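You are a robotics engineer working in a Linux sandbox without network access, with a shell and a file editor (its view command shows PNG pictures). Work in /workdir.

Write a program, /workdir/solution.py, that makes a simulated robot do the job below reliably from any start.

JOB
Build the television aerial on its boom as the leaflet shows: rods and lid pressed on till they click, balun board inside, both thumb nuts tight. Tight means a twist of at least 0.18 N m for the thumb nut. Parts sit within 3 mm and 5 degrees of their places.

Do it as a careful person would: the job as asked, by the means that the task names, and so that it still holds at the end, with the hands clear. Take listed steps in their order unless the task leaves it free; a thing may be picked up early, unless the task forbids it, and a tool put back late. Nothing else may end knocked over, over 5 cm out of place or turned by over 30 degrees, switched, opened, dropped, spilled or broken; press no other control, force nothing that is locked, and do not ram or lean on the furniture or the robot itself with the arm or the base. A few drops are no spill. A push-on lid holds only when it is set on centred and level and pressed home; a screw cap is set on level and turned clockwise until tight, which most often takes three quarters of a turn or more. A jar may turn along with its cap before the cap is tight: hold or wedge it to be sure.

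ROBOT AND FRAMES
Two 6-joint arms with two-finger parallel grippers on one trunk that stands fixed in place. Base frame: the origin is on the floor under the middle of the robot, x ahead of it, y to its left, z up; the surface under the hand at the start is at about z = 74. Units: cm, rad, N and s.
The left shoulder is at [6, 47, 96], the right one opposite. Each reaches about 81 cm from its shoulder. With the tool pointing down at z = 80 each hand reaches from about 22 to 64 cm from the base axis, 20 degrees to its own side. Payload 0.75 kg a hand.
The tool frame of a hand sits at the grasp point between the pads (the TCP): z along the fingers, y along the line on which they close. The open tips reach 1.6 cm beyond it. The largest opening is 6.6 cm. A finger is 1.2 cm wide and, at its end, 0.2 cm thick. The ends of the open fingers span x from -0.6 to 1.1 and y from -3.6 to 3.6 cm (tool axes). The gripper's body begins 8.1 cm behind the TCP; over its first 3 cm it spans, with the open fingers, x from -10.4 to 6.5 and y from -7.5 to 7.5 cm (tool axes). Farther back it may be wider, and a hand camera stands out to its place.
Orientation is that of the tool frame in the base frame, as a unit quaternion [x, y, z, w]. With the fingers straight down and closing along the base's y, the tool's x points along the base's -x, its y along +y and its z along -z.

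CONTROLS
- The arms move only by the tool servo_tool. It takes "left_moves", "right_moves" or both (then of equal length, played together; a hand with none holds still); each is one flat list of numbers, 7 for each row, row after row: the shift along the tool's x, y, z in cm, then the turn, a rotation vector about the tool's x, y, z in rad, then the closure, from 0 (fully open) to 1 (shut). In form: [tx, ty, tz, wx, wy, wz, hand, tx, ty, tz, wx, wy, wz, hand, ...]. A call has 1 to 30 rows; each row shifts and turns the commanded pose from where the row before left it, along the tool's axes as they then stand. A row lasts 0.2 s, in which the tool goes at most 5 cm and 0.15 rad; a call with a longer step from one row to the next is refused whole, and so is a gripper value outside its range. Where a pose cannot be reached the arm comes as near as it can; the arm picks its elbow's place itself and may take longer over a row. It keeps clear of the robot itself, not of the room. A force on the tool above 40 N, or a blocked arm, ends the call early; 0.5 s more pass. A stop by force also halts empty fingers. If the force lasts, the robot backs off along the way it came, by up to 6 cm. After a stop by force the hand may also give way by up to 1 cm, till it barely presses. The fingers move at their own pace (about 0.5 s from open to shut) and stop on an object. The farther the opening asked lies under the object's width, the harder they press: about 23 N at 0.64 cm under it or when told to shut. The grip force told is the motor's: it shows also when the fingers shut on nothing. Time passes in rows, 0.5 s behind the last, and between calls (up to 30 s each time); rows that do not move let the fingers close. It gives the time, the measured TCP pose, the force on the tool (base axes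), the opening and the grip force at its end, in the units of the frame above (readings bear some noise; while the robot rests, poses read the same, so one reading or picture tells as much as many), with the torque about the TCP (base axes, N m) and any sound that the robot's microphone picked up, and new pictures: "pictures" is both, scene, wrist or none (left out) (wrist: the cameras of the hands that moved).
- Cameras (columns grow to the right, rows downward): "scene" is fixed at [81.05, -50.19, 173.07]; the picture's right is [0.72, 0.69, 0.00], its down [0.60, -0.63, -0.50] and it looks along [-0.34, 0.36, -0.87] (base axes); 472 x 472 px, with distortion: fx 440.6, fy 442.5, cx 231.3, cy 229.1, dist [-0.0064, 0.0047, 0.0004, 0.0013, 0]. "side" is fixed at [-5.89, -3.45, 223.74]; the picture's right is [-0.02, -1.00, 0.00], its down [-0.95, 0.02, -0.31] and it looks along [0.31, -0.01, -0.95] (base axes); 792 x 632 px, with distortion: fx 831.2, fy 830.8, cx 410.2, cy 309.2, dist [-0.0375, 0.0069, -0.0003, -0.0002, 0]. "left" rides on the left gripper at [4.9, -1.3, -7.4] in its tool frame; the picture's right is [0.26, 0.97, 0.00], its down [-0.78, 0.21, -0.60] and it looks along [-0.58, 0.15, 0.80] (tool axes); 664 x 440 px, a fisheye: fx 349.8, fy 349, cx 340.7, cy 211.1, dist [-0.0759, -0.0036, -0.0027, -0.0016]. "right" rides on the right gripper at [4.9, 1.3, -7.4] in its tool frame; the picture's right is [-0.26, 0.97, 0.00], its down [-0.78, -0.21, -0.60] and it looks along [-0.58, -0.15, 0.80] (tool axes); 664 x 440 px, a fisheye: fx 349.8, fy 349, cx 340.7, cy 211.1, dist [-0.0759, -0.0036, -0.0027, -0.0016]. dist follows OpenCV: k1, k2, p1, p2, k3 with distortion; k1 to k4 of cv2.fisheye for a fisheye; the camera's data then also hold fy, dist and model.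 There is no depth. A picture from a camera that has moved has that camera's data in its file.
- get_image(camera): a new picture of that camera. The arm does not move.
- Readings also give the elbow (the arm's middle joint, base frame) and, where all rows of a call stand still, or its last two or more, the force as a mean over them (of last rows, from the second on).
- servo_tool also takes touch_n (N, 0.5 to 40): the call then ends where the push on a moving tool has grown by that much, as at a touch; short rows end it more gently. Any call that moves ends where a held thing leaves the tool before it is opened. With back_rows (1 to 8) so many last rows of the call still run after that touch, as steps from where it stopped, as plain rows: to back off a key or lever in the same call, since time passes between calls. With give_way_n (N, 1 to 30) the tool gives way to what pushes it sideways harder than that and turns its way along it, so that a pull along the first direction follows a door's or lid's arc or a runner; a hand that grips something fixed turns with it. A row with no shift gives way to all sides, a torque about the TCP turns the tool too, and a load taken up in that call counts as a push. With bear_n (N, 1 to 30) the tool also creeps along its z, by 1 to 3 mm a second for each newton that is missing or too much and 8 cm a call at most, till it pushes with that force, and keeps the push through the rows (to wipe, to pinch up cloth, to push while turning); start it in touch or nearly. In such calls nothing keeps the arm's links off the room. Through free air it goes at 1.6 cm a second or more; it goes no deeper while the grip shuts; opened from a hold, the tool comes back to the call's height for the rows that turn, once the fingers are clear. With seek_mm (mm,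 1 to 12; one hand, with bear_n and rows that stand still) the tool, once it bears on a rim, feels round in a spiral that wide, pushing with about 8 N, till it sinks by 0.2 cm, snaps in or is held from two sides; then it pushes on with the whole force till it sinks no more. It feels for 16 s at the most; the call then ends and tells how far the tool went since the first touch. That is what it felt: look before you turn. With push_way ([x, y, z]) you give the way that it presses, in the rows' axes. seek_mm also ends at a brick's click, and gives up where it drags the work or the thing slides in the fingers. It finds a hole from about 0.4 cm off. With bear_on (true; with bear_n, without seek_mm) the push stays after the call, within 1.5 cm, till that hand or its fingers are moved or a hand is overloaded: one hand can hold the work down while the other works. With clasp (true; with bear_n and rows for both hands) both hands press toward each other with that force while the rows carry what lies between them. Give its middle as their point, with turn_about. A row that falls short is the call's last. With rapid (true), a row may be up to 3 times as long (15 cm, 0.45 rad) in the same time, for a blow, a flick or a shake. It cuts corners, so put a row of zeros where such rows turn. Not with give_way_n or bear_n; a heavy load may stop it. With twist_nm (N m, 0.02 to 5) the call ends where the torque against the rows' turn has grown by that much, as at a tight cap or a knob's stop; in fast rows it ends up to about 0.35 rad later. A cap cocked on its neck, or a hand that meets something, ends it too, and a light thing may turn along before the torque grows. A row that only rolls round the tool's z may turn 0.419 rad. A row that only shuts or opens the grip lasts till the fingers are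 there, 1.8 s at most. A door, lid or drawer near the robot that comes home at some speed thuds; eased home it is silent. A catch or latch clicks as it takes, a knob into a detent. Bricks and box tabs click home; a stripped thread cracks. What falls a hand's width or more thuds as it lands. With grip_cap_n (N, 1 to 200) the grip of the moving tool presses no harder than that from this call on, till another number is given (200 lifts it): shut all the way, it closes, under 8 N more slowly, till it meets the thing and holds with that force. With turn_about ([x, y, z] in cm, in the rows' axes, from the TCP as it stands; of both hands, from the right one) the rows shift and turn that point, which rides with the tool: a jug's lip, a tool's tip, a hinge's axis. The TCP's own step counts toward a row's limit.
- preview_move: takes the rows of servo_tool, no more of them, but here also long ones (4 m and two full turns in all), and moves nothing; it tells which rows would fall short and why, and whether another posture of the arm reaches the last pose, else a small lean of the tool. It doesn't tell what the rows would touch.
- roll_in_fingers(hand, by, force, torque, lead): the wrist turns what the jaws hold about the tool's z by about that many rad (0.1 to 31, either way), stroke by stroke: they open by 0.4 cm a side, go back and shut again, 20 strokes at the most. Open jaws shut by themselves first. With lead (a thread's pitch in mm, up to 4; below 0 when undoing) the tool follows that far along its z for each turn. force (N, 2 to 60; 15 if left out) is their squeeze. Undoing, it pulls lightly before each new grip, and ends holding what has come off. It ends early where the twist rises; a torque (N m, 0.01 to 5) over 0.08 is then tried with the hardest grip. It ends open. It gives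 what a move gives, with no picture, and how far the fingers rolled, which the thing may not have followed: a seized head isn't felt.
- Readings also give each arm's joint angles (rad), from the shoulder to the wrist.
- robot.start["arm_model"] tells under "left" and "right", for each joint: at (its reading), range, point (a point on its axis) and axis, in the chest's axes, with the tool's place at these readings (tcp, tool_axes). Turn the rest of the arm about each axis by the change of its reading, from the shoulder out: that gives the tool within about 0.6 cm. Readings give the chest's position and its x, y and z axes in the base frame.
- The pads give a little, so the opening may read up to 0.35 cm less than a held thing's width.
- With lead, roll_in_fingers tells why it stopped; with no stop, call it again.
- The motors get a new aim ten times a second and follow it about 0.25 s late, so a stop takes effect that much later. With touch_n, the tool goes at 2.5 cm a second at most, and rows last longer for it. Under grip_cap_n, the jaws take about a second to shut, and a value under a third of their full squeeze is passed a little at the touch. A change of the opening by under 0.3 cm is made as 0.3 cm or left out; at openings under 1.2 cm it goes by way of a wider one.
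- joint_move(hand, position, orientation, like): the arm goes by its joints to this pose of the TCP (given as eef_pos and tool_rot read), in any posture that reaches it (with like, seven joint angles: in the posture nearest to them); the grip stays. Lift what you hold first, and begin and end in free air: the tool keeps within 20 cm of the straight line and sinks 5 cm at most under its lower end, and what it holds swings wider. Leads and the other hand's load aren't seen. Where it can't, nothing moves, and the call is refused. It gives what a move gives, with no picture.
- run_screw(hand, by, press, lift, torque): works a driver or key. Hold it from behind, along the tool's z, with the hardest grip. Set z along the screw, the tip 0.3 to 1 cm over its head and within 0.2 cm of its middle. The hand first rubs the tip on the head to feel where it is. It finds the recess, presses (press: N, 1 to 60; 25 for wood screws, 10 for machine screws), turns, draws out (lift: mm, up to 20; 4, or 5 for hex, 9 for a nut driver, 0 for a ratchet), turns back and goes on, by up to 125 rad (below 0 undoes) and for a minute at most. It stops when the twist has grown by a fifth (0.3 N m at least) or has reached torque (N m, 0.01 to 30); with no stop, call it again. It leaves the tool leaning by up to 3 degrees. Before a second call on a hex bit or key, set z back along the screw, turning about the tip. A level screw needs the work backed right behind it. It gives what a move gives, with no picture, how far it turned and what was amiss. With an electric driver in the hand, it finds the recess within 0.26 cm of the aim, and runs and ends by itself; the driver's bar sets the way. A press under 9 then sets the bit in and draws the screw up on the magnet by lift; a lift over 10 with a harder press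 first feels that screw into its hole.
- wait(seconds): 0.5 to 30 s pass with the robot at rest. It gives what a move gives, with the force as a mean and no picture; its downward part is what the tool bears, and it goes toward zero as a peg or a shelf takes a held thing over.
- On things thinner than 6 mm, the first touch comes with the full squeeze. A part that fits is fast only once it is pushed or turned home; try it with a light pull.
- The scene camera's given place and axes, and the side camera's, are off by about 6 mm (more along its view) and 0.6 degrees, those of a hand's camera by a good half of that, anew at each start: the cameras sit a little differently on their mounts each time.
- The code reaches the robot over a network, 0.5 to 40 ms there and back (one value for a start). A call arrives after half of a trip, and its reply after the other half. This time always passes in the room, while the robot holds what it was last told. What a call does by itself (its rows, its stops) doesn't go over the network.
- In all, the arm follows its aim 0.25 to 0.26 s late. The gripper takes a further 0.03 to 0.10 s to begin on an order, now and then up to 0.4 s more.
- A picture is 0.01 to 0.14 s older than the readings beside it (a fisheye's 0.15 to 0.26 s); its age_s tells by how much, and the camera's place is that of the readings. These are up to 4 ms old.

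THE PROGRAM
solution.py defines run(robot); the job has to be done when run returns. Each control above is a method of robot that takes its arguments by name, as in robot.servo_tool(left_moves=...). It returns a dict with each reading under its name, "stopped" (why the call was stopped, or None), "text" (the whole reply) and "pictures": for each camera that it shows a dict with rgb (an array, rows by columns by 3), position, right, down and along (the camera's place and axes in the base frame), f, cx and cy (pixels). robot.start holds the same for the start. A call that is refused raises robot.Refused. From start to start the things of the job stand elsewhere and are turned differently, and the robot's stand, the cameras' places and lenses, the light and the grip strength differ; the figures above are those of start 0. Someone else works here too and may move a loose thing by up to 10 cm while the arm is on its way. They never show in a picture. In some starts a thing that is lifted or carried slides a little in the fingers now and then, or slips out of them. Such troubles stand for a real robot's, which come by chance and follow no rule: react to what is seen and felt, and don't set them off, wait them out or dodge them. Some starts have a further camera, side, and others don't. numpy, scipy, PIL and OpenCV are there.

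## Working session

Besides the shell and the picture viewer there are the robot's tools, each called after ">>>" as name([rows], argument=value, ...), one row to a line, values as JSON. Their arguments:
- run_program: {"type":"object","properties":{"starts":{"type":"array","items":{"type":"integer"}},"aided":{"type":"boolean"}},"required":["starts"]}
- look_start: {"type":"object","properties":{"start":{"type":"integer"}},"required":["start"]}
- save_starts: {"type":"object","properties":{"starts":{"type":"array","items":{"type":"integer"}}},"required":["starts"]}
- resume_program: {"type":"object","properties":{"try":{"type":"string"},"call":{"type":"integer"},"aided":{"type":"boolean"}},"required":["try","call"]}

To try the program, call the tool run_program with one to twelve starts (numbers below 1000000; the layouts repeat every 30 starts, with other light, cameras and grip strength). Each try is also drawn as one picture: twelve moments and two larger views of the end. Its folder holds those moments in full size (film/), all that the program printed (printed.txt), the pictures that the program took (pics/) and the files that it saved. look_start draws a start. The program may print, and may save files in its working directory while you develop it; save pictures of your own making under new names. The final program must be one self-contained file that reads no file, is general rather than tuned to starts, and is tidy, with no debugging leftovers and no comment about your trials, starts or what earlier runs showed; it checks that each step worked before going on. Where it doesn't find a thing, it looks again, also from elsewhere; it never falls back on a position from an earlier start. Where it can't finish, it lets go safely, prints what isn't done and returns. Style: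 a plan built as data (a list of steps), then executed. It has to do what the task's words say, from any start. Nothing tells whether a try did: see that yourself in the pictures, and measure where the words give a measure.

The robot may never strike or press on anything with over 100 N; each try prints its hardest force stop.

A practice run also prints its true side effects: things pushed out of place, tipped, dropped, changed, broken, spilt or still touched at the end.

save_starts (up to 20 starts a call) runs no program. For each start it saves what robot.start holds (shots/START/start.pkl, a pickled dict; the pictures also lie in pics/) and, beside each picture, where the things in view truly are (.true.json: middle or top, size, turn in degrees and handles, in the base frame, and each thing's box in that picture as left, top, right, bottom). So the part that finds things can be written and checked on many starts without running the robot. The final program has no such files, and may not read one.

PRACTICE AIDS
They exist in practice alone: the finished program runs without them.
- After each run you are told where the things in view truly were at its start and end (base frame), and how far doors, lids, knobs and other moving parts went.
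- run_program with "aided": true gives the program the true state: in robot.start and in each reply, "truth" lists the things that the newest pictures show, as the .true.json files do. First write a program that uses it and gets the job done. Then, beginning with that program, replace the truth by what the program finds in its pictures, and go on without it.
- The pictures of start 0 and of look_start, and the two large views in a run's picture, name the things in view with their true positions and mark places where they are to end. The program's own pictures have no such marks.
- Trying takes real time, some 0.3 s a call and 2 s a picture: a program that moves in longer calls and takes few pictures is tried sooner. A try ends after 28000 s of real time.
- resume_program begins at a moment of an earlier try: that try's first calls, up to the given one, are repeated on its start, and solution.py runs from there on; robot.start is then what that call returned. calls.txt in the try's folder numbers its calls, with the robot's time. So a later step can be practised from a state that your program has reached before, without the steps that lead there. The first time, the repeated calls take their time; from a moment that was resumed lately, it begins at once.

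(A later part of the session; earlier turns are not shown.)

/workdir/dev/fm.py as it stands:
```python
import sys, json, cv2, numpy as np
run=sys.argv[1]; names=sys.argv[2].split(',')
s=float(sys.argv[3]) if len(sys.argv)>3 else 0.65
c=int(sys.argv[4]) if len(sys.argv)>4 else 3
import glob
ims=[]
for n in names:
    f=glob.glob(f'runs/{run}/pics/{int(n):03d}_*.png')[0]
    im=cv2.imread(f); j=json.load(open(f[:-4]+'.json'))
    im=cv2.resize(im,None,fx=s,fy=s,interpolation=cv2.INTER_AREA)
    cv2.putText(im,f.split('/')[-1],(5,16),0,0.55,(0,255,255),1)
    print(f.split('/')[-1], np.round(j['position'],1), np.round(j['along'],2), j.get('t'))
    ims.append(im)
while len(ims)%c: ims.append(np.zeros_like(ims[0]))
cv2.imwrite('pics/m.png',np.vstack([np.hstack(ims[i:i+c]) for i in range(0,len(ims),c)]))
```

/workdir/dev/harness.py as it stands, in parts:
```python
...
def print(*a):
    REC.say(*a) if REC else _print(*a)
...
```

View /workdir/pics/m.png

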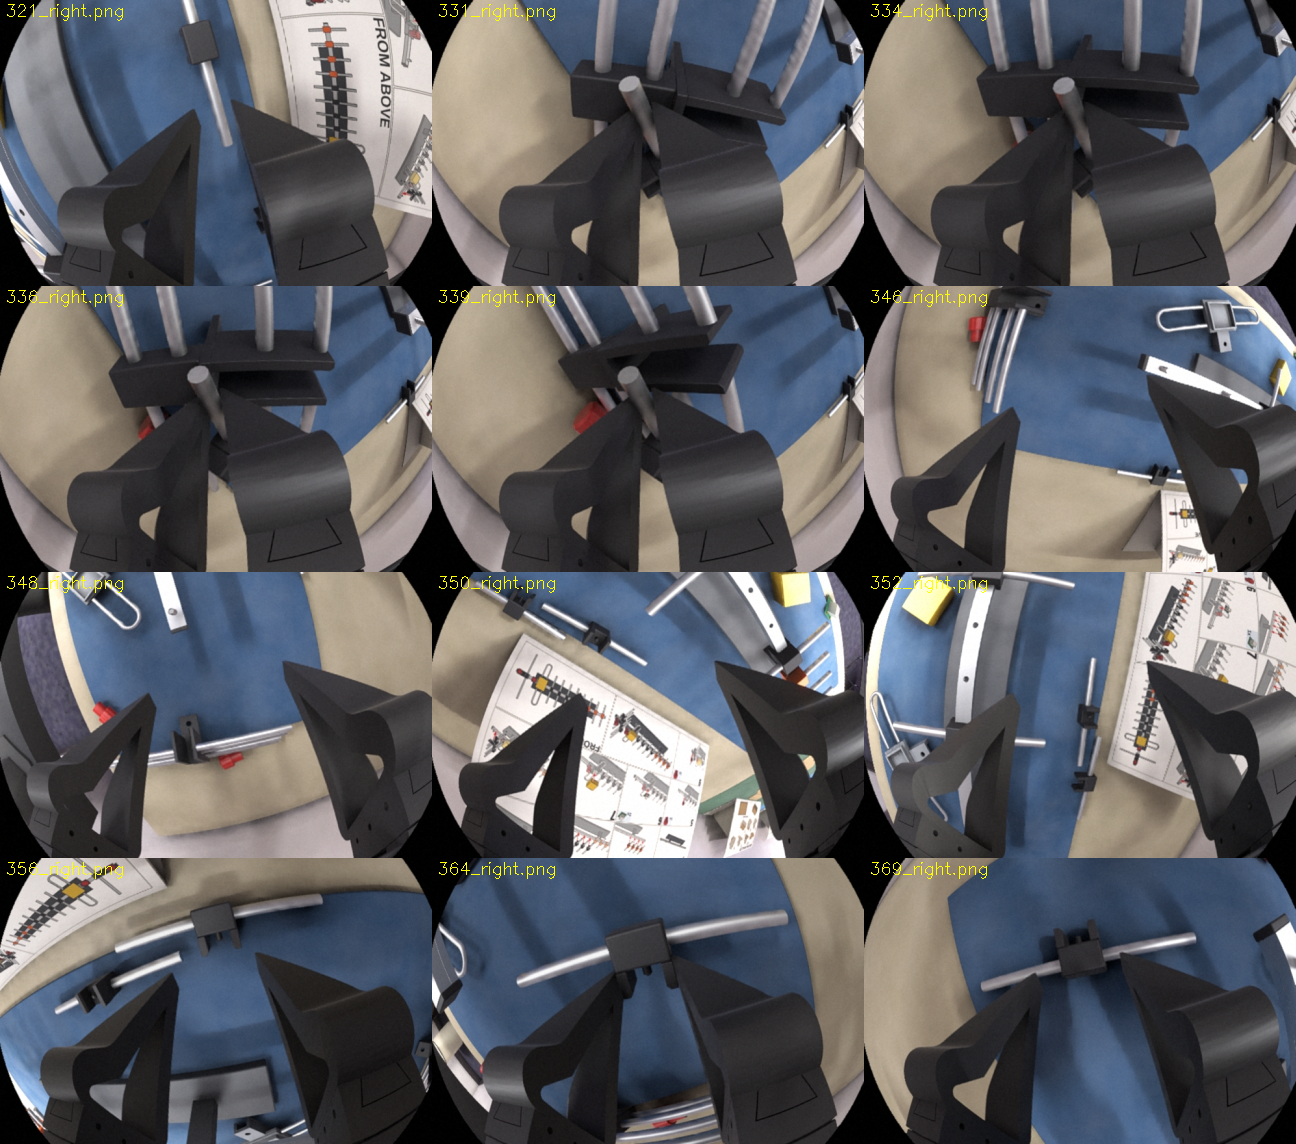

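```bash
cd /workdir && cat src/j_work.py src/k_run.py
```

```text
# ------------------------------------------------------------------- the work

Step = namedtuple('Step', 'what kind seats fasten')
TIGHT, NUT_MOST_TURN, NUT_GRIP_HEIGHT, NUT_OPENING = 0.18, 56, 3.9, 3.3
PATIENCE = 26


def misfit(kind, T, seat):
    """How far a part at T is off its seat; up to 1 is within what a picture can tell."""
    far, turned = gap(seat @ pose(kind.shape.centre), kind.twin(T, seat) @ pose(kind.shape.centre))
    return max(far / 0.35, turned / (5 * DEG))


class Builder:
    """Carries out the steps of a plan: looks, plans the carries, does the first one, and looks again."""

    def __init__(self, robot, plan):
        self.robot, self.plan, self.troubles = robot, plan, (Setback, ValueError, robot.Refused)
        self.arms = [Arm(robot, side) for side in ('left', 'right')]
        self.wanted = {kind: sum(len(step.seats) for step in plan if step.kind is kind) for kind in KINDS}
        self.bench, self.active, self.snag, self.shunned = None, None, None, []
        self.held, self.hold, self.taken_at = None, None, None

    # Moving

    def park_pose(self, arm):
        return shifted(DOWN, [30, -arm.sign * 47, 105])

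    def travel(self, arm, T, opening=None, space=None):
        """Takes the tool to T by a free route; the other arm keeps away."""
        if self.active not in (None, arm):
            self.park()
        self.active = arm
        space, end = space or self.bench.space(self.held), arm.joints_for(T)
        load = self.held and (self.held.kind.shape, self.hold)
        width = round(float(arm.width if opening is None else max(opening, 0)), 1)
        if np.isnan(end).any():
            raise Setback('out of reach')
        route = (space.haul if load else space.route)(arm, arm.q, end, width, load)
        if route is None:
            raise Setback('no free way')
        arm.regain_step()
        if opening is not None:
            arm.closure = 1 - opening / OPENING
        if not arm.follow(route, functools.partial(space.speeds, arm, width, load)):
            raise Setback(arm.reply['stopped'] or 'out of reach')

    def park(self):
        if self.active:
            self.travel(self.active, self.park_pose(self.active))
            self.active = None

    # Finding the parts

    def survey(self):
        """Finds the board, learns each arm's errors from pictures of it, and finds the parts in the same pictures."""
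        self.bench, views = Bench(self.robot.start['pictures']['scene']), []
        for arm in self.arms[::-1]:
            self.travel(arm, self.park_pose(arm), OPENING, self.bench.sky)
            self.active = None
        for camera in ('scene', 'side'):
            if self.bench.certainty < 1 and camera in self.robot.start['pictures']:
                other = Bench(self.robot.get_image(camera=camera)['pictures'][camera])
                self.bench = max(self.bench, other, key=lambda bench: bench.certainty)
        for arm in self.arms:
            own = []
            for aside, ahead, heading, distance in SURVEY:
                T = self.bench.vantage(arm, carry(self.bench.board, [arm.sign * aside, ahead, 0]), heading, distance)
                if T is not None:
                    self.travel(arm, T, OPENING, self.bench.sky)
                    own.append(self.bench.picture(arm))
            self.bench.calibrate(arm, own)
            views += own
            self.travel(arm, self.park_pose(arm), OPENING, self.bench.sky)
            self.active = None
        self.seek_missing(views, self.bench.take_stock(views, self.missing()))

    def missing(self):
        short = {kind: n - sum(p.kind is kind for p in self.bench.parts) for kind, n in self.wanted.items()}
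        return {kind: n for kind, n in short.items() if n > 0}

    def inspect(self, target):
        """Views of a spot from two sides, by the nearer arm."""
        bench, views = self.bench, []
        arm = min(self.arms, key=lambda a: norm(a.shoulder - target))
        for heading in (-20, 100):
            T = bench.vantage(arm, target, heading, 29)
            if T is not None:
                with contextlib.suppress(Setback):
                    self.travel(arm, T, OPENING, bench.sky if bench.sky.clearance(hand_solid(OPENING), arm.tool) > 1 else None)
                    views.append(bench.look(arm))
        return views

    def seek_missing(self, views, hints, most=16):
        """Looks for parts that are unaccounted for: at the hinted places first, then wherever least has been seen."""
        bench = self.bench
        spots = np.array([(x, y, 0) for x in np.arange(-52, 53, 2) for y in np.arange(-21, 26, 2)], float)
        for shape, T in bench.fixtures:
            spots = spots[shape.depths(carry(inv(T) @ bench.board, spots + 0.5 * Z)).min(1) > 0.5]
        nearness = np.exp(-(norm(spots[:, None] - spots) / 8) ** 2)
        worth = 0.1 + 0.3 ** bench.sightings(views, spots)
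        for _ in range(most):
            if not self.missing():
                return
            for rank, hint in enumerate(hints):
                worth += 10 / (1 + rank) * np.exp(-(norm((carry(bench.board, spots) - hint)[:, :2]) / 7) ** 2)
            spot = spots[(nearness @ worth).argmax()]
            fresh = self.inspect(carry(bench.board, spot))
            worth *= 0.3 ** bench.sightings(fresh, spots) * np.where(norm(spots - spot) < 6, 0.3, 1)
            hints = []
            if fresh:
                bench.take_stock(fresh, self.missing(), np.clip(spot[:2] + [[-20], [20]], *WORK_AREA), self.vacancies)
        bench.letdowns.clear()

    def clear_doubts(self):
        """Finds anew the parts that are not where they lay, and the boom where a fitting has failed."""
        doubted = [p for p in self.bench.parts if p.doubted]
        self.bench.parts = [p for p in self.bench.parts if not p.doubted]
        self.seek_missing([], [p.T[:3, 3] for p in doubted])
        snag, self.snag = self.snag, None
        if snag is not None and (views := self.inspect(snag)):
            self.bench.find_boom(views, snag)

    # Taking and setting down

    def pick(self, part, hop):
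        arm, grasp, bench = hop.arm, hop.grasp, self.bench
        space, around, planned = bench.space(), bench.space(part), swung(part.T, grasp) @ grasp.T
        back = planned @ pose(-4.5 * Z)
        if not space.free(arm, arm.joints_for(back[None]), 0.6, grasp.opening):
            back = back @ pose(2 * Z)
        self.shunned.append((arm, planned))
        self.travel(arm, back, grasp.opening)
        if not bench.place_exactly(part, bench.look(arm)):
            raise Setback(f'the {part.kind.name} is not where it lay')
        T = swung(part.T, grasp) @ grasp.T
        far, turned = gap(planned, T)
        if far > 1.5 or turned > 12 * DEG or not around.free(arm, arm.joints_for(T[None]), 0.05, grasp.opening):
            raise Setback(f'the {part.kind.name} lies differently')
        short = T @ pose(-2.0 * Z)
        if arm.line(short, 2) and arm.settle(short, 0.15, 2) and arm.line(T) and arm.settle(T, tries=4):
            if grasp.skew:
                arm.set_opening(0, grip_cap_n=6)
            arm.set_opening(0, grip_cap_n=200)
            if abs(arm.width - grasp.width + 0.1) < 0.35:
                self.held, self.taken_at = part, T
                self.hold = inv(grasp.T @ exp6(log6(inv(T) @ arm.tool) * [1, 0, 1, 0, 1, 0]))
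                self.shunned.pop()
                return
        self.let_go(arm, grasp.opening)
        raise Setback(f'missed the {part.kind.name}')

    def carry_over(self, arm, target, offset):
        """Lifts the held part and brings it near the target; looks at how it is held and where the hand truly is."""
        self.travel(arm, shifted(target @ inv(self.hold), offset))
        return self.check_hold(arm)

    def check_hold(self, arm):
        """Looks at the held part; False where it seems to be there but cannot be made out."""
        part = self.held
        if arm.width < 0.3:
            raise Setback(f'the {part.kind.name} has slipped out')
        view = self.bench.picture(arm)
        find = self.bench.find_hold(arm, view, part.kind, self.hold)
        self.hold = find.T if find else self.hold
        part.T = arm.tool @ self.hold
        self.bench.look(arm, view, part)
        return bool(find)

    def let_go(self, arm, opening):
        """Opens the fingers and draws them back."""
        arm.set_opening(opening)
        self.held = None
        arm.line(arm.tool @ pose(-2.5 * Z), 1.5)

    def aim(self, arm, target, opening):
        """The tool's pose that puts the held part, as it is held now, at the target."""
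        T = target @ inv(self.hold)
        if not self.bench.space(self.held).free(arm, arm.joints_for(T[None]), 0, opening):
            raise Setback(f'the {self.held.kind.name} has slid too far in the fingers')
        return T

    def set_down(self, part, hop):
        arm, space = hop.arm, self.bench.space(part)
        way = space.way_out(arm, hop.target @ hop.grasp.T, hop.grasp.width, (part.kind.shape, self.hold))
        offset = 2 * (Z if way is None else way)
        self.carry_over(arm, hop.target, offset)
        T = self.aim(arm, hop.target, hop.grasp.opening)
        if gap(arm.tool, shifted(T, offset))[1] > 4 * DEG:
            arm.line(shifted(T, offset))
        if not arm.line(raised(T, 0.05)):
            raise Setback(f'could not set the {part.kind.name} down')
        part.doubted = not arm.settle(T, 0.15, 2)
        part.T = shifted(hop.target, ((arm.tool @ self.hold)[:3, 3] - hop.target[:3, 3]) * [1, 1, 0])
        part.vetted = False
        self.let_go(arm, hop.grasp.opening)

    def move(self, part, hop):
        self.pick(part, hop)
        self.set_down(part, hop)

    def empty_hand(self, failures):
        """After a setback: sets down what the hand holds, or notes that it is lost.

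        Where that has failed before, the part goes back to where it was taken, or at last straight down."""
        arm, part = self.active, self.held
        if arm.width > 0.3 and failures < 2:
            self.check_hold(arm)
            width, space = round(float(arm.width) + 0.1, 1), self.bench.space(part)
            source = End(part.T, None, (arm, Grasp(inv(self.hold), width, min(width + 1.2, OPENING), 0, None)))
            goals = [End(T, space) for T in self.vacancies(part.kind)]
            chain = plan_hops(self.arms, part.kind, [source], goals, space)
            chain = chain or plan_harder(self.arms, part.kind, [source], [], space)
            if chain:
                return self.set_down(part, chain.hops[0])
        if arm.width > 0.3 and failures > 3:
            arm.line(raised(arm.tool, BOARD_TOP + 1.5 - arm.tool[2, 3]), 0.5, touch_n=10)
        elif arm.width > 0.3 and gap(arm.tool, self.taken_at)[0] > 1:
            self.travel(arm, raised(self.taken_at, 3))
            short = BOARD_TOP - carry(self.taken_at @ self.hold, part.kind.shape.corners)[:, 2].min()
            arm.line(raised(self.taken_at, np.clip(short, 0.2, 1.5)), 0.8)
        part.T, part.doubted = arm.tool @ self.hold, True
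        self.let_go(arm, min(max(arm.width, 2) + 1.2, OPENING))

    # Fitting

    def height(self, arm, seat):
        return (arm.tool @ self.hold)[2, 3] - seat[2, 3]

    def pass_gate(self, arm, T, seat, gate):
        """Lines the held part up just above where it may catch, and lets it down past there, feeling round if it does."""
        above, below = raised(T, gate + 0.3), raised(T, gate - 0.55)

        def through():
            return self.height(arm, seat) < gate - 0.3

        for radius in (0.22, 0.35):
            if through() or not (arm.line(above) and arm.settle(above, 0.09, 3, self.hold[:3, 3], 0.3)):
                break
            arm.line(below, 0.4, slack=0.13)
            if not through():
                yielded = (arm.tool @ self.hold - T @ self.hold)[:3, 3] * [1, 1, 0]
                circle = carry(turn(Z, np.arange(9) * np.pi / 4), radius * X) - yielded
                arm.follow(arm.joints_for(shifted(below, np.vstack([circle, 0 * X]))), 0.5 * radius)
        return through()

    def lower(self, arm, seat, gates):
        """Lets the held part down past these heights over its seat; where it catches, looks again and tries anew."""
        for attempt in range(3):
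            if attempt and not self.check_hold(arm):
                break
            T = self.aim(arm, seat, round(float(arm.width) + 0.6, 1))
            if all(self.pass_gate(arm, T, seat, gate) for gate in gates):
                return T
            self.back_off(arm, seat)
        raise Setback(f'the {self.held.kind.name} does not go on')

    def back_off(self, arm, seat):
        arm.line(raised(arm.tool, self.held.kind.gates[0] + 1 - self.height(arm, seat)), 0.8)

    def lean_on(self, arm, seat, force):
        arm.press(raised(seat @ inv(self.hold), self.height(arm, seat) - 0.1), force, self.hold[:3, 3])

    def press_till_click(self, arm, seat, forces):
        for force in forces:
            if not arm.clicked:
                self.lean_on(arm, seat, force)
        arm.press(arm.tool, 0, self.hold[:3, 3])
        return arm.clicked

    def take_higher(self, arm):
        """Takes a part that rests on its seat anew, so that the fingertips cannot bear on the seat."""
        T, resting = raised(arm.tool, 0.3), arm.tool @ self.hold
        arm.set_opening(arm.width + 0.7)
        if arm.line(T):
            arm.settle(T)
        arm.set_opening(0)
        self.hold = inv(arm.tool) @ resting

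    def press_on(self, arm, seat):
        """Presses the part on till it clicks."""
        arm.clicked = False
        T = self.lower(arm, seat, self.held.kind.gates)
        if self.height(arm, seat) > 0.3:
            arm.line(raised(T, 0.1), 0.5)
        if not self.press_till_click(arm, seat, (6, 14, 20)) and self.height(arm, seat) < 0.25:
            self.take_higher(arm)
        if not (arm.clicked or self.press_till_click(arm, seat, (14, 23, 32))):
            self.back_off(arm, seat)
            raise Setback(f'the {self.held.kind.name} does not click')

    def rest_on(self, arm, seat):
        """Lets the part down till its seat bears it."""
        T = self.lower(arm, seat, self.held.kind.gates)
        arm.line(raised(T, 0.05), 0.5)
        self.lean_on(arm, seat, 2)
        if self.height(arm, seat) > 0.3:
            self.back_off(arm, seat)
            raise Setback(f'the {self.held.kind.name} does not go home')

    def screw_on(self, arm, seat):
        """Starts the nut on its stud, and turns it down stroke by stroke till it is tight."""
        grip = frame(carry(seat, NUT_GRIP_HEIGHT * Z), (seat @ inv(self.hold))[:3, 1], -Z)
        back, forth = self.bench.space(self.held).sweep(arm, grip, NUT_OPENING)
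        turns = [seat @ turn(Z, -a) for a in (np.clip(forth - 1.2, back, 0), min(forth, 1.2))]
        self.lower(arm, turns[0], NUT.gates)
        for S in turns:
            self.lean_on(arm, S, 2)
        begin, idle = grip @ turn(Z, back), [0.08]
        for _ in range(3):
            if not self.spin_down(arm, begin, forth - back, idle):
                break
            if self.tighten(arm, begin, forth - back, np.median(idle)):
                return
        self.back_off(arm, seat)
        raise Setback('the thumb nut does not get tight')

    @staticmethod
    def regrip(arm, begin, within):
        """Lets go of the nut, rolls back to where a stroke begins, and takes it anew."""
        arm.set_opening(NUT_OPENING)
        arm.regain_step()
        arm.roll(arm.sign * (arm.joints_for(begin)[5] - arm.command[5]))
        arm.settle(begin, within, 3, upright=0.4)
        arm.set_opening(0)

    def spin_down(self, arm, begin, stroke, idle):
        """Turns the nut till it meets its seat, and notes the twist that the joint reads while it runs free."""
        for turned in np.arange(0, NUT_MOST_TURN, max(stroke, 0.5)):
            self.regrip(arm, begin, 0.15 if turned else 0.1)
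            if not arm.roll(stroke, 0.4 if turned + stroke < 27 else 0.2, twist_nm=0.1):
                return True
            idle.append(arm.twist)
        return False

    def tighten(self, arm, begin, stroke, idle):
        """Turns on in small steps till the twist is well over the mark, or the fingers slip with enough of it."""
        self.regrip(arm, begin, 0.1)
        twists = []
        for _ in range(min(16, int(stroke / 0.05))):
            arm.roll(0.05)
            twists.append(arm.twist - idle)
            if sum(twists[-2:]) / 2 > TIGHT + 0.11:
                break
        return sum(twists[-3:]) / 3 > TIGHT + 0.03

    def fit_on(self, part, hop, fasten):
        """Takes the part, fastens it on its seat, and checks that it has stayed there."""
        arm, seat, name = hop.arm, hop.target, part.kind.name
        self.pick(part, hop)
        self.shunned.append((arm, seat @ hop.grasp.T))
        if not self.carry_over(arm, seat, (part.kind.gates[0] + 1) * Z):
            raise Setback(f'cannot make out how the {name} is held')
        self.snag = np.r_[seat[:2, 3], BOARD_TOP]
        fasten(self, arm, seat)
        part.T, self.snag = seat, None
        self.let_go(arm, min(hop.grasp.width + 0.8, OPENING))
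        find = self.bench.find_on_seat(part, self.bench.look(arm, held=part), seat)
        if find.fill < 0.3:
            part.doubted = True
            raise Setback(f'the {name} has not stayed in its place')
        if fasten is Builder.rest_on and convincing(find) and misfit(part.kind, find.T, seat) > 1:
            part.T = find.T
            raise Setback(f'the {name} sits askew')
        part.fitted = True
        self.shunned.pop()

    def press_again(self, arm):
        """After a pop near this arm: presses the clipped parts once more, till the one that has come loose clicks."""
        clipped = [step.kind for step in self.plan if step.fasten is Builder.press_on]
        parts = [part for part in self.bench.parts if part.fitted and part.kind in clipped]
        for part in sorted(parts, key=lambda part: gap(part.T, arm.tool)[0]):
            seat = End(part.T, self.bench.space(part))
            chain = plan_hops(self.arms, part.kind, [seat], [seat], seat.around)
            if chain and len(chain.hops) == 1:
                hop = chain.hops[0]
                self.pick(part, hop)
                hop.arm.clicked = False
                clicked, part.T = self.press_till_click(hop.arm, seat.T, (6, 14, 20)), seat.T
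                self.let_go(hop.arm, min(hop.grasp.width + 0.8, OPENING))
                if clicked:
                    break
        arm.popped = False

    # Steps

    def seats(self, step):
        return [self.bench.boom @ pose(seat) for seat in step.seats]

    def open_seats(self, step):
        return [T for T in self.seats(step)
                if not any(p.fitted and p.kind is step.kind and gap(p.T, T)[0] < 1 for p in self.bench.parts)]

    def vacancies(self, kind):
        return [T for step in self.plan if step.kind is kind for T in self.open_seats(step)]

    def early_hop(self, part):
        """A carry that the part needs now, because the aerial would stand in the way by the time of its turn; or None."""
        bench, kind = self.bench, part.kind
        last = max(k for k, step in enumerate(self.plan) if step.kind is kind)
        built = [(step.kind.shape, T) for step in self.plan[:last] for T in self.seats(step)]
        seats = self.open_seats(self.plan[last])
        goals = [End(T, Space(bench.board, bench.fixtures + built)) for T in seats]
        built += [(kind.shape, T) for T in self.seats(self.plan[last]) if len(seats) > 1]
        gone = [p for p in bench.loose() if p.kind not in [step.kind for step in self.plan[last + 1:]]]
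        then = bench.space(part, *gone, more=built)
        late = plan_hops(self.arms, kind, [End(part.T, then)], goals, then)
        if late and late.cost < 11.5 * len(late.hops) + 3:
            return None
        source, now = End(part.T, bench.space(part)), bench.space(part, more=built)
        early = plan_harder(self.arms, kind, [source], goals, now, self.shunned)
        if early and len(early.hops) > 1:
            return early.hops[0] if not late or early.cost < late.cost - 3 else None
        aside = None if late else plan_harder(self.arms, kind, [source], [], now, self.shunned)
        return aside and aside.hops[0]

    def look_ahead(self):
        """Moves the loose parts that would get out of reach to where they can be had later."""
        def distance(part):
            return abs(carry(inv(self.bench.board), part.T[:3, 3])[1])

        for part in sorted(self.bench.loose(), key=distance, reverse=True):
            if not part.vetted:
                hop = self.early_hop(part)
                if hop:
                    self.move(part, hop)
                part.vetted = True

    def best_chain(self, step, *ignored):
        bench, loose = self.bench, self.bench.loose(step.kind)
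        space = bench.space(*ignored, *loose if len(loose) == 1 else ())
        return loose and (plan_hops if ignored else plan_harder)(
            self.arms, step.kind, [End(p.T, bench.space(p, *ignored)) for p in loose],
            [End(T, space) for T in self.open_seats(step)], space, self.shunned)

    def make_room(self, step):
        """Moves aside a part that keeps the hands from the step's parts, their seats or a place in between."""
        bench = self.bench
        spots = np.array([T[:3, 3] for T in [p.T for p in bench.loose(step.kind)] + self.open_seats(step)])
        others = [p for p in bench.loose() if p.kind is not step.kind]
        for part in sorted(others, key=lambda p: norm(carry(p.T, p.kind.shape.cloud)[:, None] - spots).min()):
            chain = self.best_chain(step, part)
            if chain:
                needed = [thing for hop in chain.hops for T in (hop.source, hop.target)
                          for thing in ((step.kind.shape, T), (hand_solid(hop.grasp.opening), T @ hop.grasp.T))]
                source = End(part.T, bench.space(part))
                aside = plan_harder(self.arms, part.kind, [source], [], bench.space(more=needed), self.shunned)
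                if aside:
                    self.move(part, aside.hops[0])
                    part.vetted = True
                    return
        for part in bench.loose(step.kind):
            part.doubted = True
        raise Setback(f'no way to bring a {step.kind.name} to its place')

    def advance(self, step):
        """Does the first carry of the best chain that brings one more of the step's parts to its seat."""
        for part, seat in itertools.product(self.bench.loose(step.kind), self.open_seats(step)):
            if step.fasten is Builder.rest_on and misfit(step.kind, part.T, seat) < 0.6:
                part.T, part.fitted = seat, True
                return
        chain = self.best_chain(step)
        if not chain:
            return self.make_room(step)
        part, hop = self.bench.loose(step.kind)[chain.first], chain.hops[0]
        if len(chain.hops) > 1:
            self.move(part, hop)
            part.vetted = True
        else:
            self.fit_on(part, hop, step.fasten)

    def complete(self, step):
        """Works at a step till all its seats are filled, or till too many carries and setbacks have come without a gain."""
        effort, stuck = Counter(), 0
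        while (left := len(self.open_seats(step))) and effort[left] < PATIENCE:
            effort[left] += 1
            try:
                if self.held:
                    stuck += 1
                    self.empty_hand(stuck - 1)
                stuck = 0
                for arm in self.arms:
                    if arm.popped:
                        self.press_again(arm)
                self.clear_doubts()
                self.look_ahead()
                self.advance(step)
            except self.troubles as setback:
                print(f'{step.what}: {setback}')
                effort[left] += 1
        return not left

    def withdraw(self):
        """Lets go of whatever is held, and takes the hands clear."""
        for failures in (2, 4):
            try:
                if self.held:
                    self.empty_hand(failures)
                return self.park()
            except self.troubles as setback:
                print(f'withdrawing: {setback}')
        self.active.line(raised(self.active.tool, 12))


PLAN = [
    Step('press on the four short rods', SHORT_ROD, [(x, 0, 7.4) for x in HOLES[:4]], Builder.press_on),
    Step('press on the four long rods', LONG_ROD, [(x, 0, 7.4) for x in HOLES[4:]], Builder.press_on),
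    Step('set the dipole on its stud', DIPOLE, [(12.55, 0, 7.5)], Builder.rest_on),
    Step("tighten the dipole's thumb nut", NUT, [(STUDS[0], 0, 9.3)], Builder.screw_on),
    Step('lay the balun board in', BALUN, [(12.55, 0, 9.25)], Builder.rest_on),
    Step('press on the lid', LID, [(12.55, 0, 9.6)], Builder.press_on),
    Step('set the reflector on its stud', REFLECTOR, [(21.4, 0, 3.25)], Builder.rest_on),
    Step("tighten the reflector's thumb nut", NUT, [(STUDS[1], 0, 9.3)], Builder.screw_on),
]


def run(robot):
    builder, left = Builder(robot, PLAN), list(PLAN)
    try:
        builder.survey()
        while left and builder.complete(left[0]):
            left.pop(0)
    except builder.troubles as setback:
        print(f'looking over the bench: {setback}')
    builder.withdraw()
    if left:
        print('Not done:', '; '.join(step.what for step in left))
```

```bash
cd /workdir && cat src/i_bench.py
```

```text
# ------------------------------------------------------- what is on the bench

DOWN = turn(Y, np.pi)
# Views for the first survey: the spot looked at (toward the arm's own side, away from the robot), heading, distance.
SURVEY = [(12, -7, 0, 36), (36, -7, 60, 34), (36, 8, 150, 34), (12, 8, -60, 34), (22, 0, -120, 30), (4, 0, 100, 30)]


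class Setback(Exception):
    """A step did not work out, and may be tried anew."""


class Part:
    def __init__(self, kind, T):
        self.kind, self.T = kind, T
        self.fitted = self.doubted = self.vetted = False


@functools.cache
def looking_attitudes():
    leans = [0 * X] + [rot(toward * DEG * Z) @ X * lean * DEG for lean in (15, 30, 45) for toward in range(0, 360, 30)]
    return np.concatenate([pose(R=rot(lean)) @ turn(Z, np.arange(0, 360, 30) * DEG) @ DOWN for lean in leans])


class Bench:
    """Keeps track of the board, the boom and the parts, and of the arms' errors, by pictures."""

    def __init__(self, picture):
        view = View(picture)
        self.board, blueness = find_board(view)
        leaflet, contrast = find_leaflet(view, self.board)
        self.certainty = min(blueness / 0.2, contrast / 0.55)
        self.fixtures, self.parts, self.letdowns = [(BOOM, self.board), (LEAFLET, leaflet)], [], []
        self.sky = Space(raised(self.board, 12.5), [(LEAFLET, raised(leaflet, 8))])

    @property
    def boom(self):
        return self.fixtures[0][1]

    def things(self, *but):
        return self.fixtures + [(p.kind.shape, p.T) for p in self.parts if p not in but]

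    def space(self, *but, more=()):
        return Space(self.board, self.things(*but) + list(more))

    def loose(self, kind=None):
        return [p for p in self.parts if kind in (None, p.kind) and not p.fitted]

    def vantage(self, arm, target, heading, distance):
        """A tool pose, high above everything, from which the hand's camera looks down on the target."""
        eye, attitudes = arm.mount[:3, 3], looking_attitudes()
        gaze = unit(5.4 * Z - eye)
        wanted = rot(-arm.sign * heading * DEG * Z) @ ((target - arm.shoulder) * [1, 1, 0])
        cost = angle(attitudes[:, :3, :3] @ gaze, -Z) + 0.7 * angle(-attitudes[:, :3, 0] * [1, 1, 0], wanted)
        tools = shifted(attitudes, target - carry(attitudes, eye + distance * gaze))[cost.argsort()]
        tools = tools[np.isfinite(strain(arm, tools))]
        return next((T for T in tools if self.sky.clearance(hand_solid(OPENING), T) > 1.4), None)

    @staticmethod
    def picture(arm):
        view = View(arm.stand_still(pictures='wrist')['pictures'][arm.side])
        view.q, view.opening = arm.q, arm.width
        return view

    @staticmethod
    def mask_fingers(arm, view):
        view.clear &= ~view.silhouette(finger_blades(view.opening) + finger_roots(view.opening), inv(arm.seat), 4)

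    def register(self, arm, view, others=(), seed=0):
        """Finds the camera's true pose from the board and the boom, and learns the arm's errors from it."""
        slope = arm.camera_slope(view.q)
        expected = slope @ arm.doubt @ slope.T
        camera, board = Belief(arm.camera_at(view.q), expected), Belief(self.board)
        blur = view.focal[0] * np.sqrt(np.trace(expected[3:, 3:]) + np.trace(expected[:3, :3]) / 30 ** 2)
        boom = Sight(view, camera, BOOM, Belief(self.boom))
        if blur > 10:
            search([Sight(view, camera, BORDER, board), boom], camera, most=400, worth=300, seed=seed)
        hidden = [Sight(view, camera, shape, Belief(T)) for shape, T in others]
        support, edges = fit([Sight(view, camera, BOARD, board), boom], (12, 8, 5, 3), hidden)
        arm.learn(slope, expected, log6(inv(camera.prior) @ camera.T), camera.covariance)
        view.camera = camera.T
        return (2 * support - 1) @ edges

    def calibrate(self, arm, views):
        """Finds the camera's seat from the open fingers, then the errors that best explain all the views."""
        camera = find_camera_seat(views, arm.mount, arm.doubt[SEAT, SEAT])
        arm.error[SEAT], arm.doubt[SEAT, SEAT] = log6(inv(arm.mount) @ camera.T), camera.covariance + spread(0.02, 0.05)
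        for view in views:
            self.mask_fingers(arm, view)
        before, outcomes = (arm.error, arm.doubt), []

        def go_through(order, seed):
            score = 0
            for view in order:
                arm.forget(100)
                score += self.register(arm, view, seed=seed)
            return score

        for seed in range(2 * len(views)):
            arm.error, arm.doubt = before
            order = views[seed // 2:] + views[:seed // 2]
            outcomes.append((go_through(order[::-1] if seed % 2 else order, seed), arm.error, arm.doubt))
        _, arm.error, doubt = max(outcomes, key=lambda outcome: outcome[0])
        arm.doubt = doubt + 0.01 * before[1]
        score = go_through(views, 0)
        for view in views:
            view.discount(self.board)
        return score

    def look(self, arm, view=None, held=None):
        """Places a picture of this hand's camera, and notes which parts are no longer where they lay."""
        view = view or self.picture(arm)
        self.mask_fingers(arm, view)
        self.register(arm, view, self.things()[1:])
        view.discount(self.board)
        sights = covers(view, self.things())
        for part, sight in zip(self.parts, sights[len(self.fixtures):]):
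            if not part.fitted and part is not held and norm(view.camera[:3, 3] - part.T[:3, 3]) < 35:
                fill, share = colour_fit([sight], sights)
                part.doubted |= share > 0.6 and fill < 0.22
        return view

    def find_boom(self, views, spot):
        """Corrects the pose of the boom and of all that it carries, where its stand has been dragged off at this spot."""
        cameras, board, outcomes = [Belief(view.camera, spread(0.4, 0.8)) for view in views], Belief(self.board), []
        hidden = [Sight(v, c, shape, Belief(T)) for v, c in zip(views, cameras) for shape, T in self.things()[1:]]
        for aside in (0, -0.5, 0.5, -1.2, 1.2):
            boom = Belief(self.boom, spread([0.5, 1, 0.01], [0.05, 0.05, 2]))
            boom.T = self.boom @ pose(aside * Y)
            for camera in cameras:
                camera.T = camera.prior
            sights = [Sight(v, c, *thing) for v, c in zip(views, cameras) for thing in ((BOOM, boom), (BOARD, board))]
            support, edges = fit(sights, (12, 8, 5, 3, 3), hidden)
            outcomes.append(((2 * support - 1) @ edges, boom.T))
        move = max(outcomes, key=lambda outcome: outcome[0])[1] @ inv(self.boom)
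        if norm(carry(move, spot) - spot) > 0.18:
            self.fixtures[0] = BOOM, move @ self.boom
            for part in self.parts:
                part.T = move @ part.T if part.fitted else part.T

    def sightings(self, views, spots):
        """In how many of the views each spot (board's frame) shows well."""
        count = np.zeros(len(spots))
        for view in views:
            p = carry(inv(view.camera) @ self.board, spots)
            count += (view.clear & ~view.covered(self.things()))[view.index(view.pixels(p))] * ramp(norm(p), 50, 35)
        return count

    def take_stock(self, views, missing, patch=WORK_AREA, vacancies=None):
        """Adds those of the missing parts (kind: number) that the views show; gives the places of unsure finds.

        With vacancies (the open seats of a kind), the parts may have fallen anywhere, also onto those. A weak find is
        passed over where closer looks have twice shown nothing."""
        scan, hints = Scan(views, self.board, patch), []
        for kind, number in missing.items():
            sure, unsure = scan.parts(kind, number, self.things(), vacancies(kind) if vacancies else [])
            self.parts += [Part(kind, find.T) for find in sure
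                           if merit(find) > 1.5 or sum(gap(find.T, T)[0] < 3 for T in self.letdowns) < 2]
            hints += [find.T[:3, 3] for find in unsure[:2 * (number - len(sure))]]
        return hints

    def place_exactly(self, part, view):
        """Corrects a lying part's pose from a close view; False where the part is not there."""
        kind, known, middle = part.kind, self.things(part), carry(part.T, part.kind.shape.middle)

        def attempt(T, **options):
            return refine(kind, T, [view], self.board, known, **options)

        def likelihood(find, worth=evidence):
            far, turned = gap(part.T @ pose(kind.shape.centre), kind.twin(find.T, part.T) @ pose(kind.shape.centre))
            return worth(find) - 0.05 * min(far, 2) - 0.12 * min(turned, 1) - 0.4 * sunk(kind, inv(self.board) @ find.T)

        scan = Scan([view], self.board, carry(inv(self.board), middle)[:2] + [[-2], [2]])
        group = next(scan.candidates(kind, known, 1, 8), [])
        best = max([attempt(part.T, jolt=NO_JOLT)] + [attempt(T) for T in [part.T] + group], key=likelihood)
        for T, gaze in (part.T, Z), (best.T, middle - view.camera[:3, 3]):
            best = max([best] + second_thoughts(kind, T, [view], self.board, known, gaze), key=likelihood)
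        as_thought = gap(kind.twin(best.T, part.T), part.T)[1] < 40 * DEG
        for k, jolt in enumerate(0.7 * np.random.default_rng(0).normal(size=(40, 6))):
            if merit(best) > 1.85 - 0.02 * k and k > 3:
                break
            level, start = k % 4 < 2, part.T if k % 2 and as_thought else best.T
            rival = attempt(attempt(start, level=level, jolt=jolt).T, level=level, jolt=NO_JOLT)
            tilt = angle(kind.twin(rival.T, best.T)[2, :3], best.T[2, :3])
            if likelihood(rival, merit) > likelihood(best, merit) + (0.005 if level else 0.05 + 0.5 * tilt):
                best = rival
        part.doubted = not convincing(best)
        if part.doubted:
            self.letdowns.append(part.T)
        else:
            part.T = kind.twin(best.T, part.T)
        return not part.doubted

    def find_on_seat(self, part, view, seat):
        """How the part truly sits, where it has just been let go."""
        A = adjoint(pose(part.kind.shape.centre))
        sights = [Sight(view, Belief(view.camera), part.kind.shape, Belief(seat, A @ spread(0.2, 2.5) @ A.T))]
        others = covers(view, self.things(part))
        return appraise(sights, others, *fit(sights, (8, 5, 4, 3), others, faith=0.1))

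    def find_hold(self, arm, view, kind, hold):
        """The pose in the tool's frame of a part that was held at hold and may have slid; None where it is not seen."""
        view.camera = arm.camera_at(view.q)
        view.discount(self.board)
        camera, pinch = Belief(arm.seat), pose(FINGERTIP - 0.4 * Z)
        A = adjoint(inv(hold) @ pinch)
        fingers = [Sight(view, camera, Solid(finger_blades(view.opening) + finger_roots(view.opening)), Belief(np.eye(4)))]

        def attempt(T, slack, reaches):
            body = Belief(T, A @ spread([0.1 * slack, 0.04, 0.1 * slack], [0.8, 1.5 * slack, 0.8]) @ A.T)
            sights = [Sight(view, camera, kind.shape, body)]
            return appraise(sights, fingers, *fit(sights, reaches, fingers, faith=0.1))

        def likelihood(find):
            far, turned = gap(inv(hold) @ pinch, inv(find.T) @ pinch)
            return find.support + 0.5 * find.fill - 0.1 * far - 0.25 * turned

        slides = pose(np.array(list(itertools.product(np.arange(-0.9, 1, 0.3), [0], np.arange(-0.9, 1, 0.3)))))
        starts = [hold]
        for pivot in np.array([0, -7, 7, -16, 16, -28, 28, -42, 42]) * DEG:
            poses = pinch @ slides @ turn(Y, pivot) @ inv(pinch) @ hold
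            starts += list(poses[colour_score(Sight(view, camera, kind.shape, Belief(poses))).argsort()[-2:]])
        rough = sorted((attempt(T, 3, (12, 7, 4)) for T in starts), key=likelihood)[-3:]
        moved = max((attempt(attempt(find.T, 3, (8, 5)).T, 2, (4, 3)) for find in rough), key=likelihood)
        kept = attempt(hold, 1.2, (5, 4, 3))
        best = moved if likelihood(moved) > likelihood(kept) + 0.03 else kept
        return best if convincing(best) or best.support > 0.7 and best.fill > 0.3 else None
```

```bash
cd /workdir && python3 dev/fm.py 035_start2023 027,030,032,037,122,130,166,173,208,214,259,266 
```

```text
027_right.png [ 35.5 -22.1 110.5] [ 0.35  0.16 -0.92] None
030_right.png [ 35.9 -39.3 108.6] [ 0.16 -0.35 -0.93] None
032_right.png [ 57.3 -39.3 108.6] [-0.35 -0.16 -0.92] None
037_right.png [ 46.7 -23.2 107.7] [ 0.27  0.38 -0.89] None
122_right.png [ 37.6 -53.6  89.2] [-0.08 -0.06 -1.  ] None
130_right.png [24.8 10.3 79.7] [ 0.92  0.39 -0.05] None
166_right.png [27.6 -5.9 89.5] [ 0.27  0.03 -0.96] None
173_right.png [24.5  7.2 79.9] [ 0.92  0.4  -0.06] None
208_right.png [ 31.2 -40.2  86.6] [-0.06  0.8  -0.6 ] None
214_right.png [30.4  0.2 84.3] [ 0.38  0.74 -0.55] None
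259_right.png [ 49.6 -46.1  90. ] [ 0.59 -0.21 -0.78] None
266_right.png [ 50.2 -14.8  95.6] [-0.53  0.14 -0.84] None
```

View /workdir/pics/m.png

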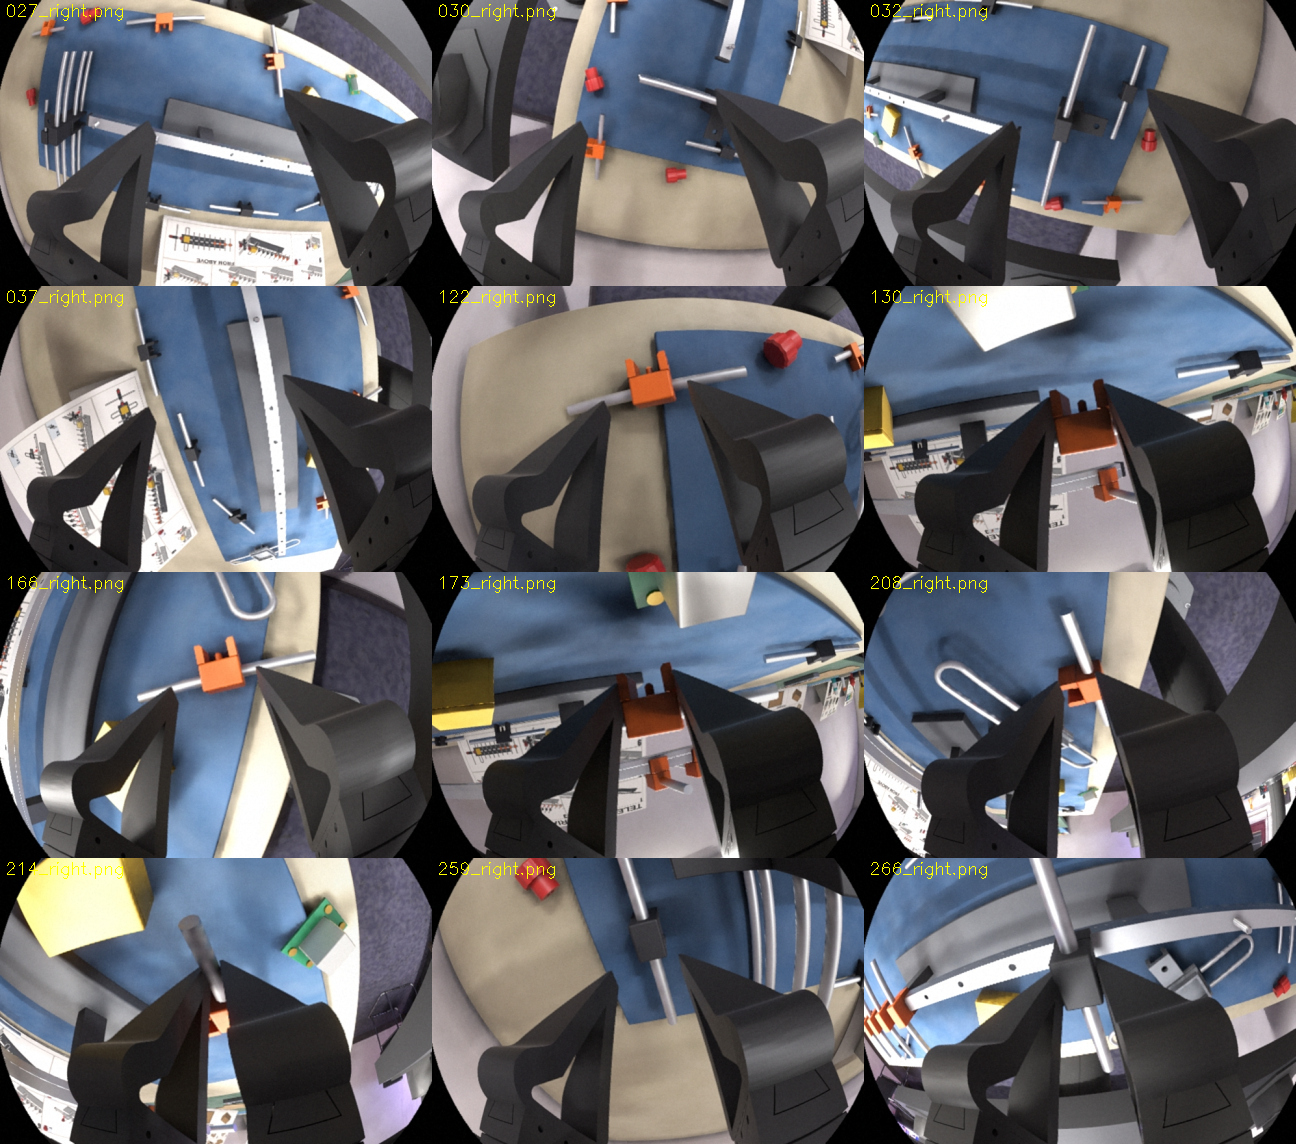

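```bash
cd /workdir && python3 -c "
import cv2,numpy as np
ims=[cv2.imread('runs/035_start2023/film/'+n) for n in ['05_361s.png','06_507s.png','07_710s.png','08_975s.png']]
print(ims[0].shape)
ims=[cv2.resize(i[20:300,200:470],None,fx=2.3,fy=2.3,interpolation=cv2.INTER_CUBIC) for i in ims]
cv2.imwrite('pics/f.png',np.vstack([np.hstack(ims[:2]),np.hstack(ims[2:])]))"
```

```text
(400, 640, 3)
```

View /workdir/pics/f.png

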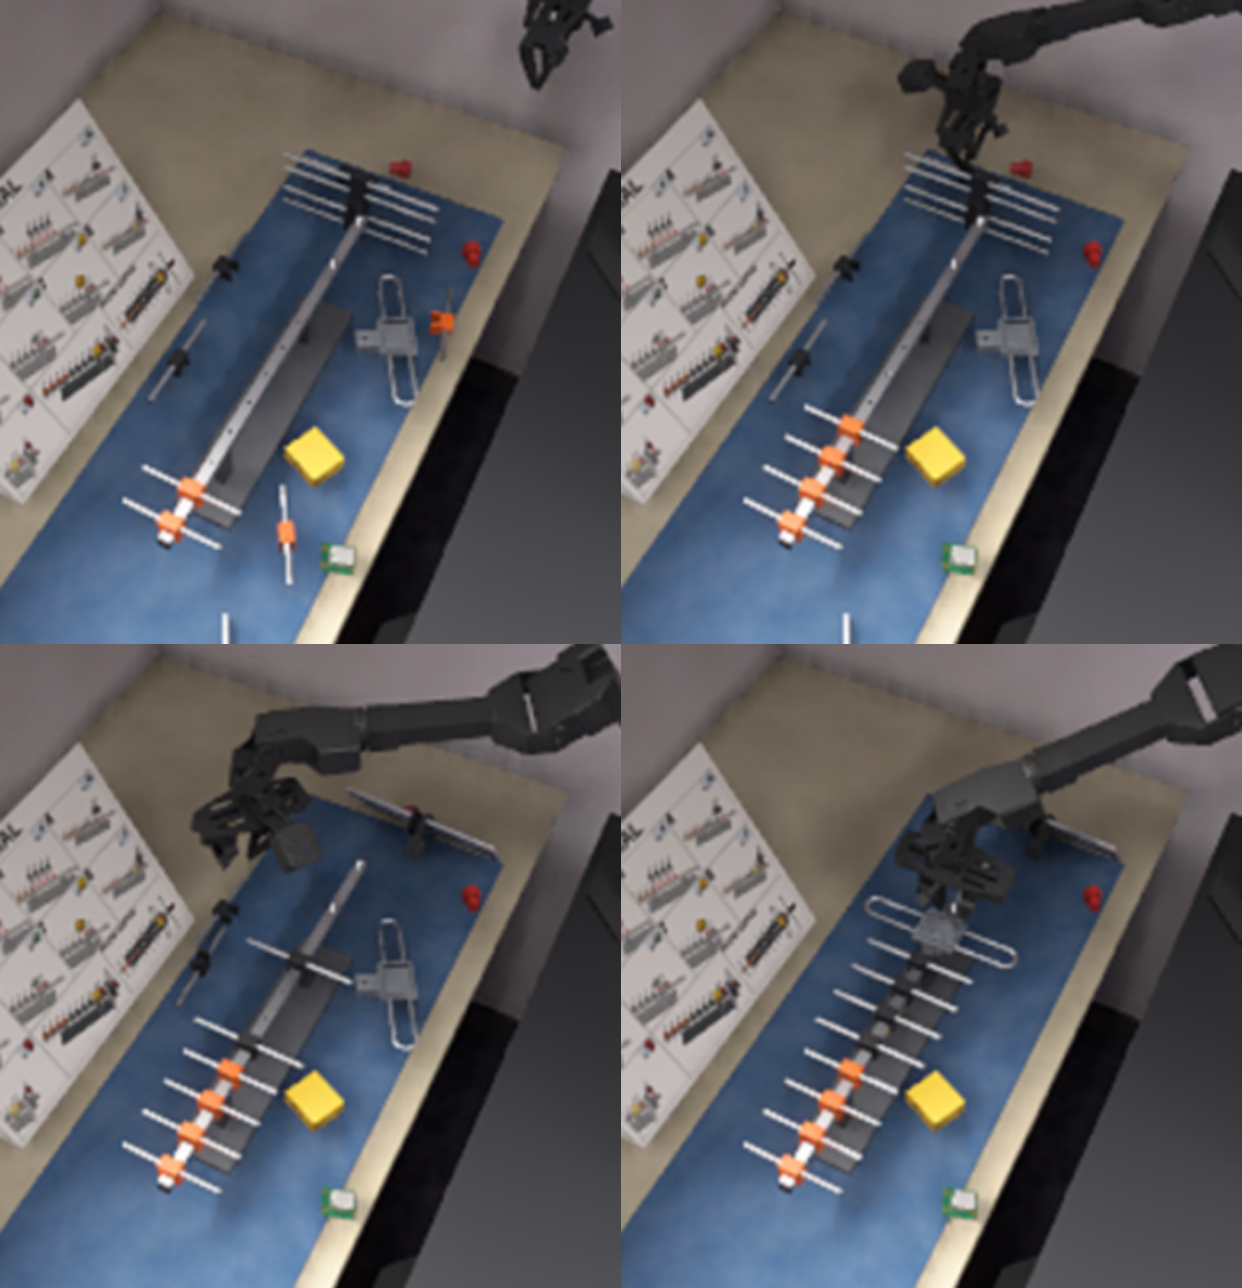

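```bash
cd /workdir && python3 dev/fm.py 035_start2023 266,281,284,292,297,303,318,321,331 0.65 3
```

```text
266_right.png [ 50.2 -14.8  95.6] [-0.53  0.14 -0.84] None
281_right.png [ 50.  -14.9  95.7] [-0.53  0.14 -0.84] None
284_left.png [24.7 22.4 80. ] [ 0.76  0.64 -0.1 ] None
292_left.png [39.4 32.3 87. ] [ 0.14 -0.08 -0.99] None
297_left.png [42.  32.  90.7] [ 0.3  -0.12 -0.95] None
303_left.png [47.4  0.8 96.2] [-0.29 -0.18 -0.94] None
318_left.png [46.2  0.8 96.5] [-0.28 -0.18 -0.94] None
321_right.png [57.  -5.2 91. ] [ 0.13 -0.45 -0.88] None
331_right.png [ 39.6 -49.5  90.2] [ 0.45 -0.09 -0.89] None
```

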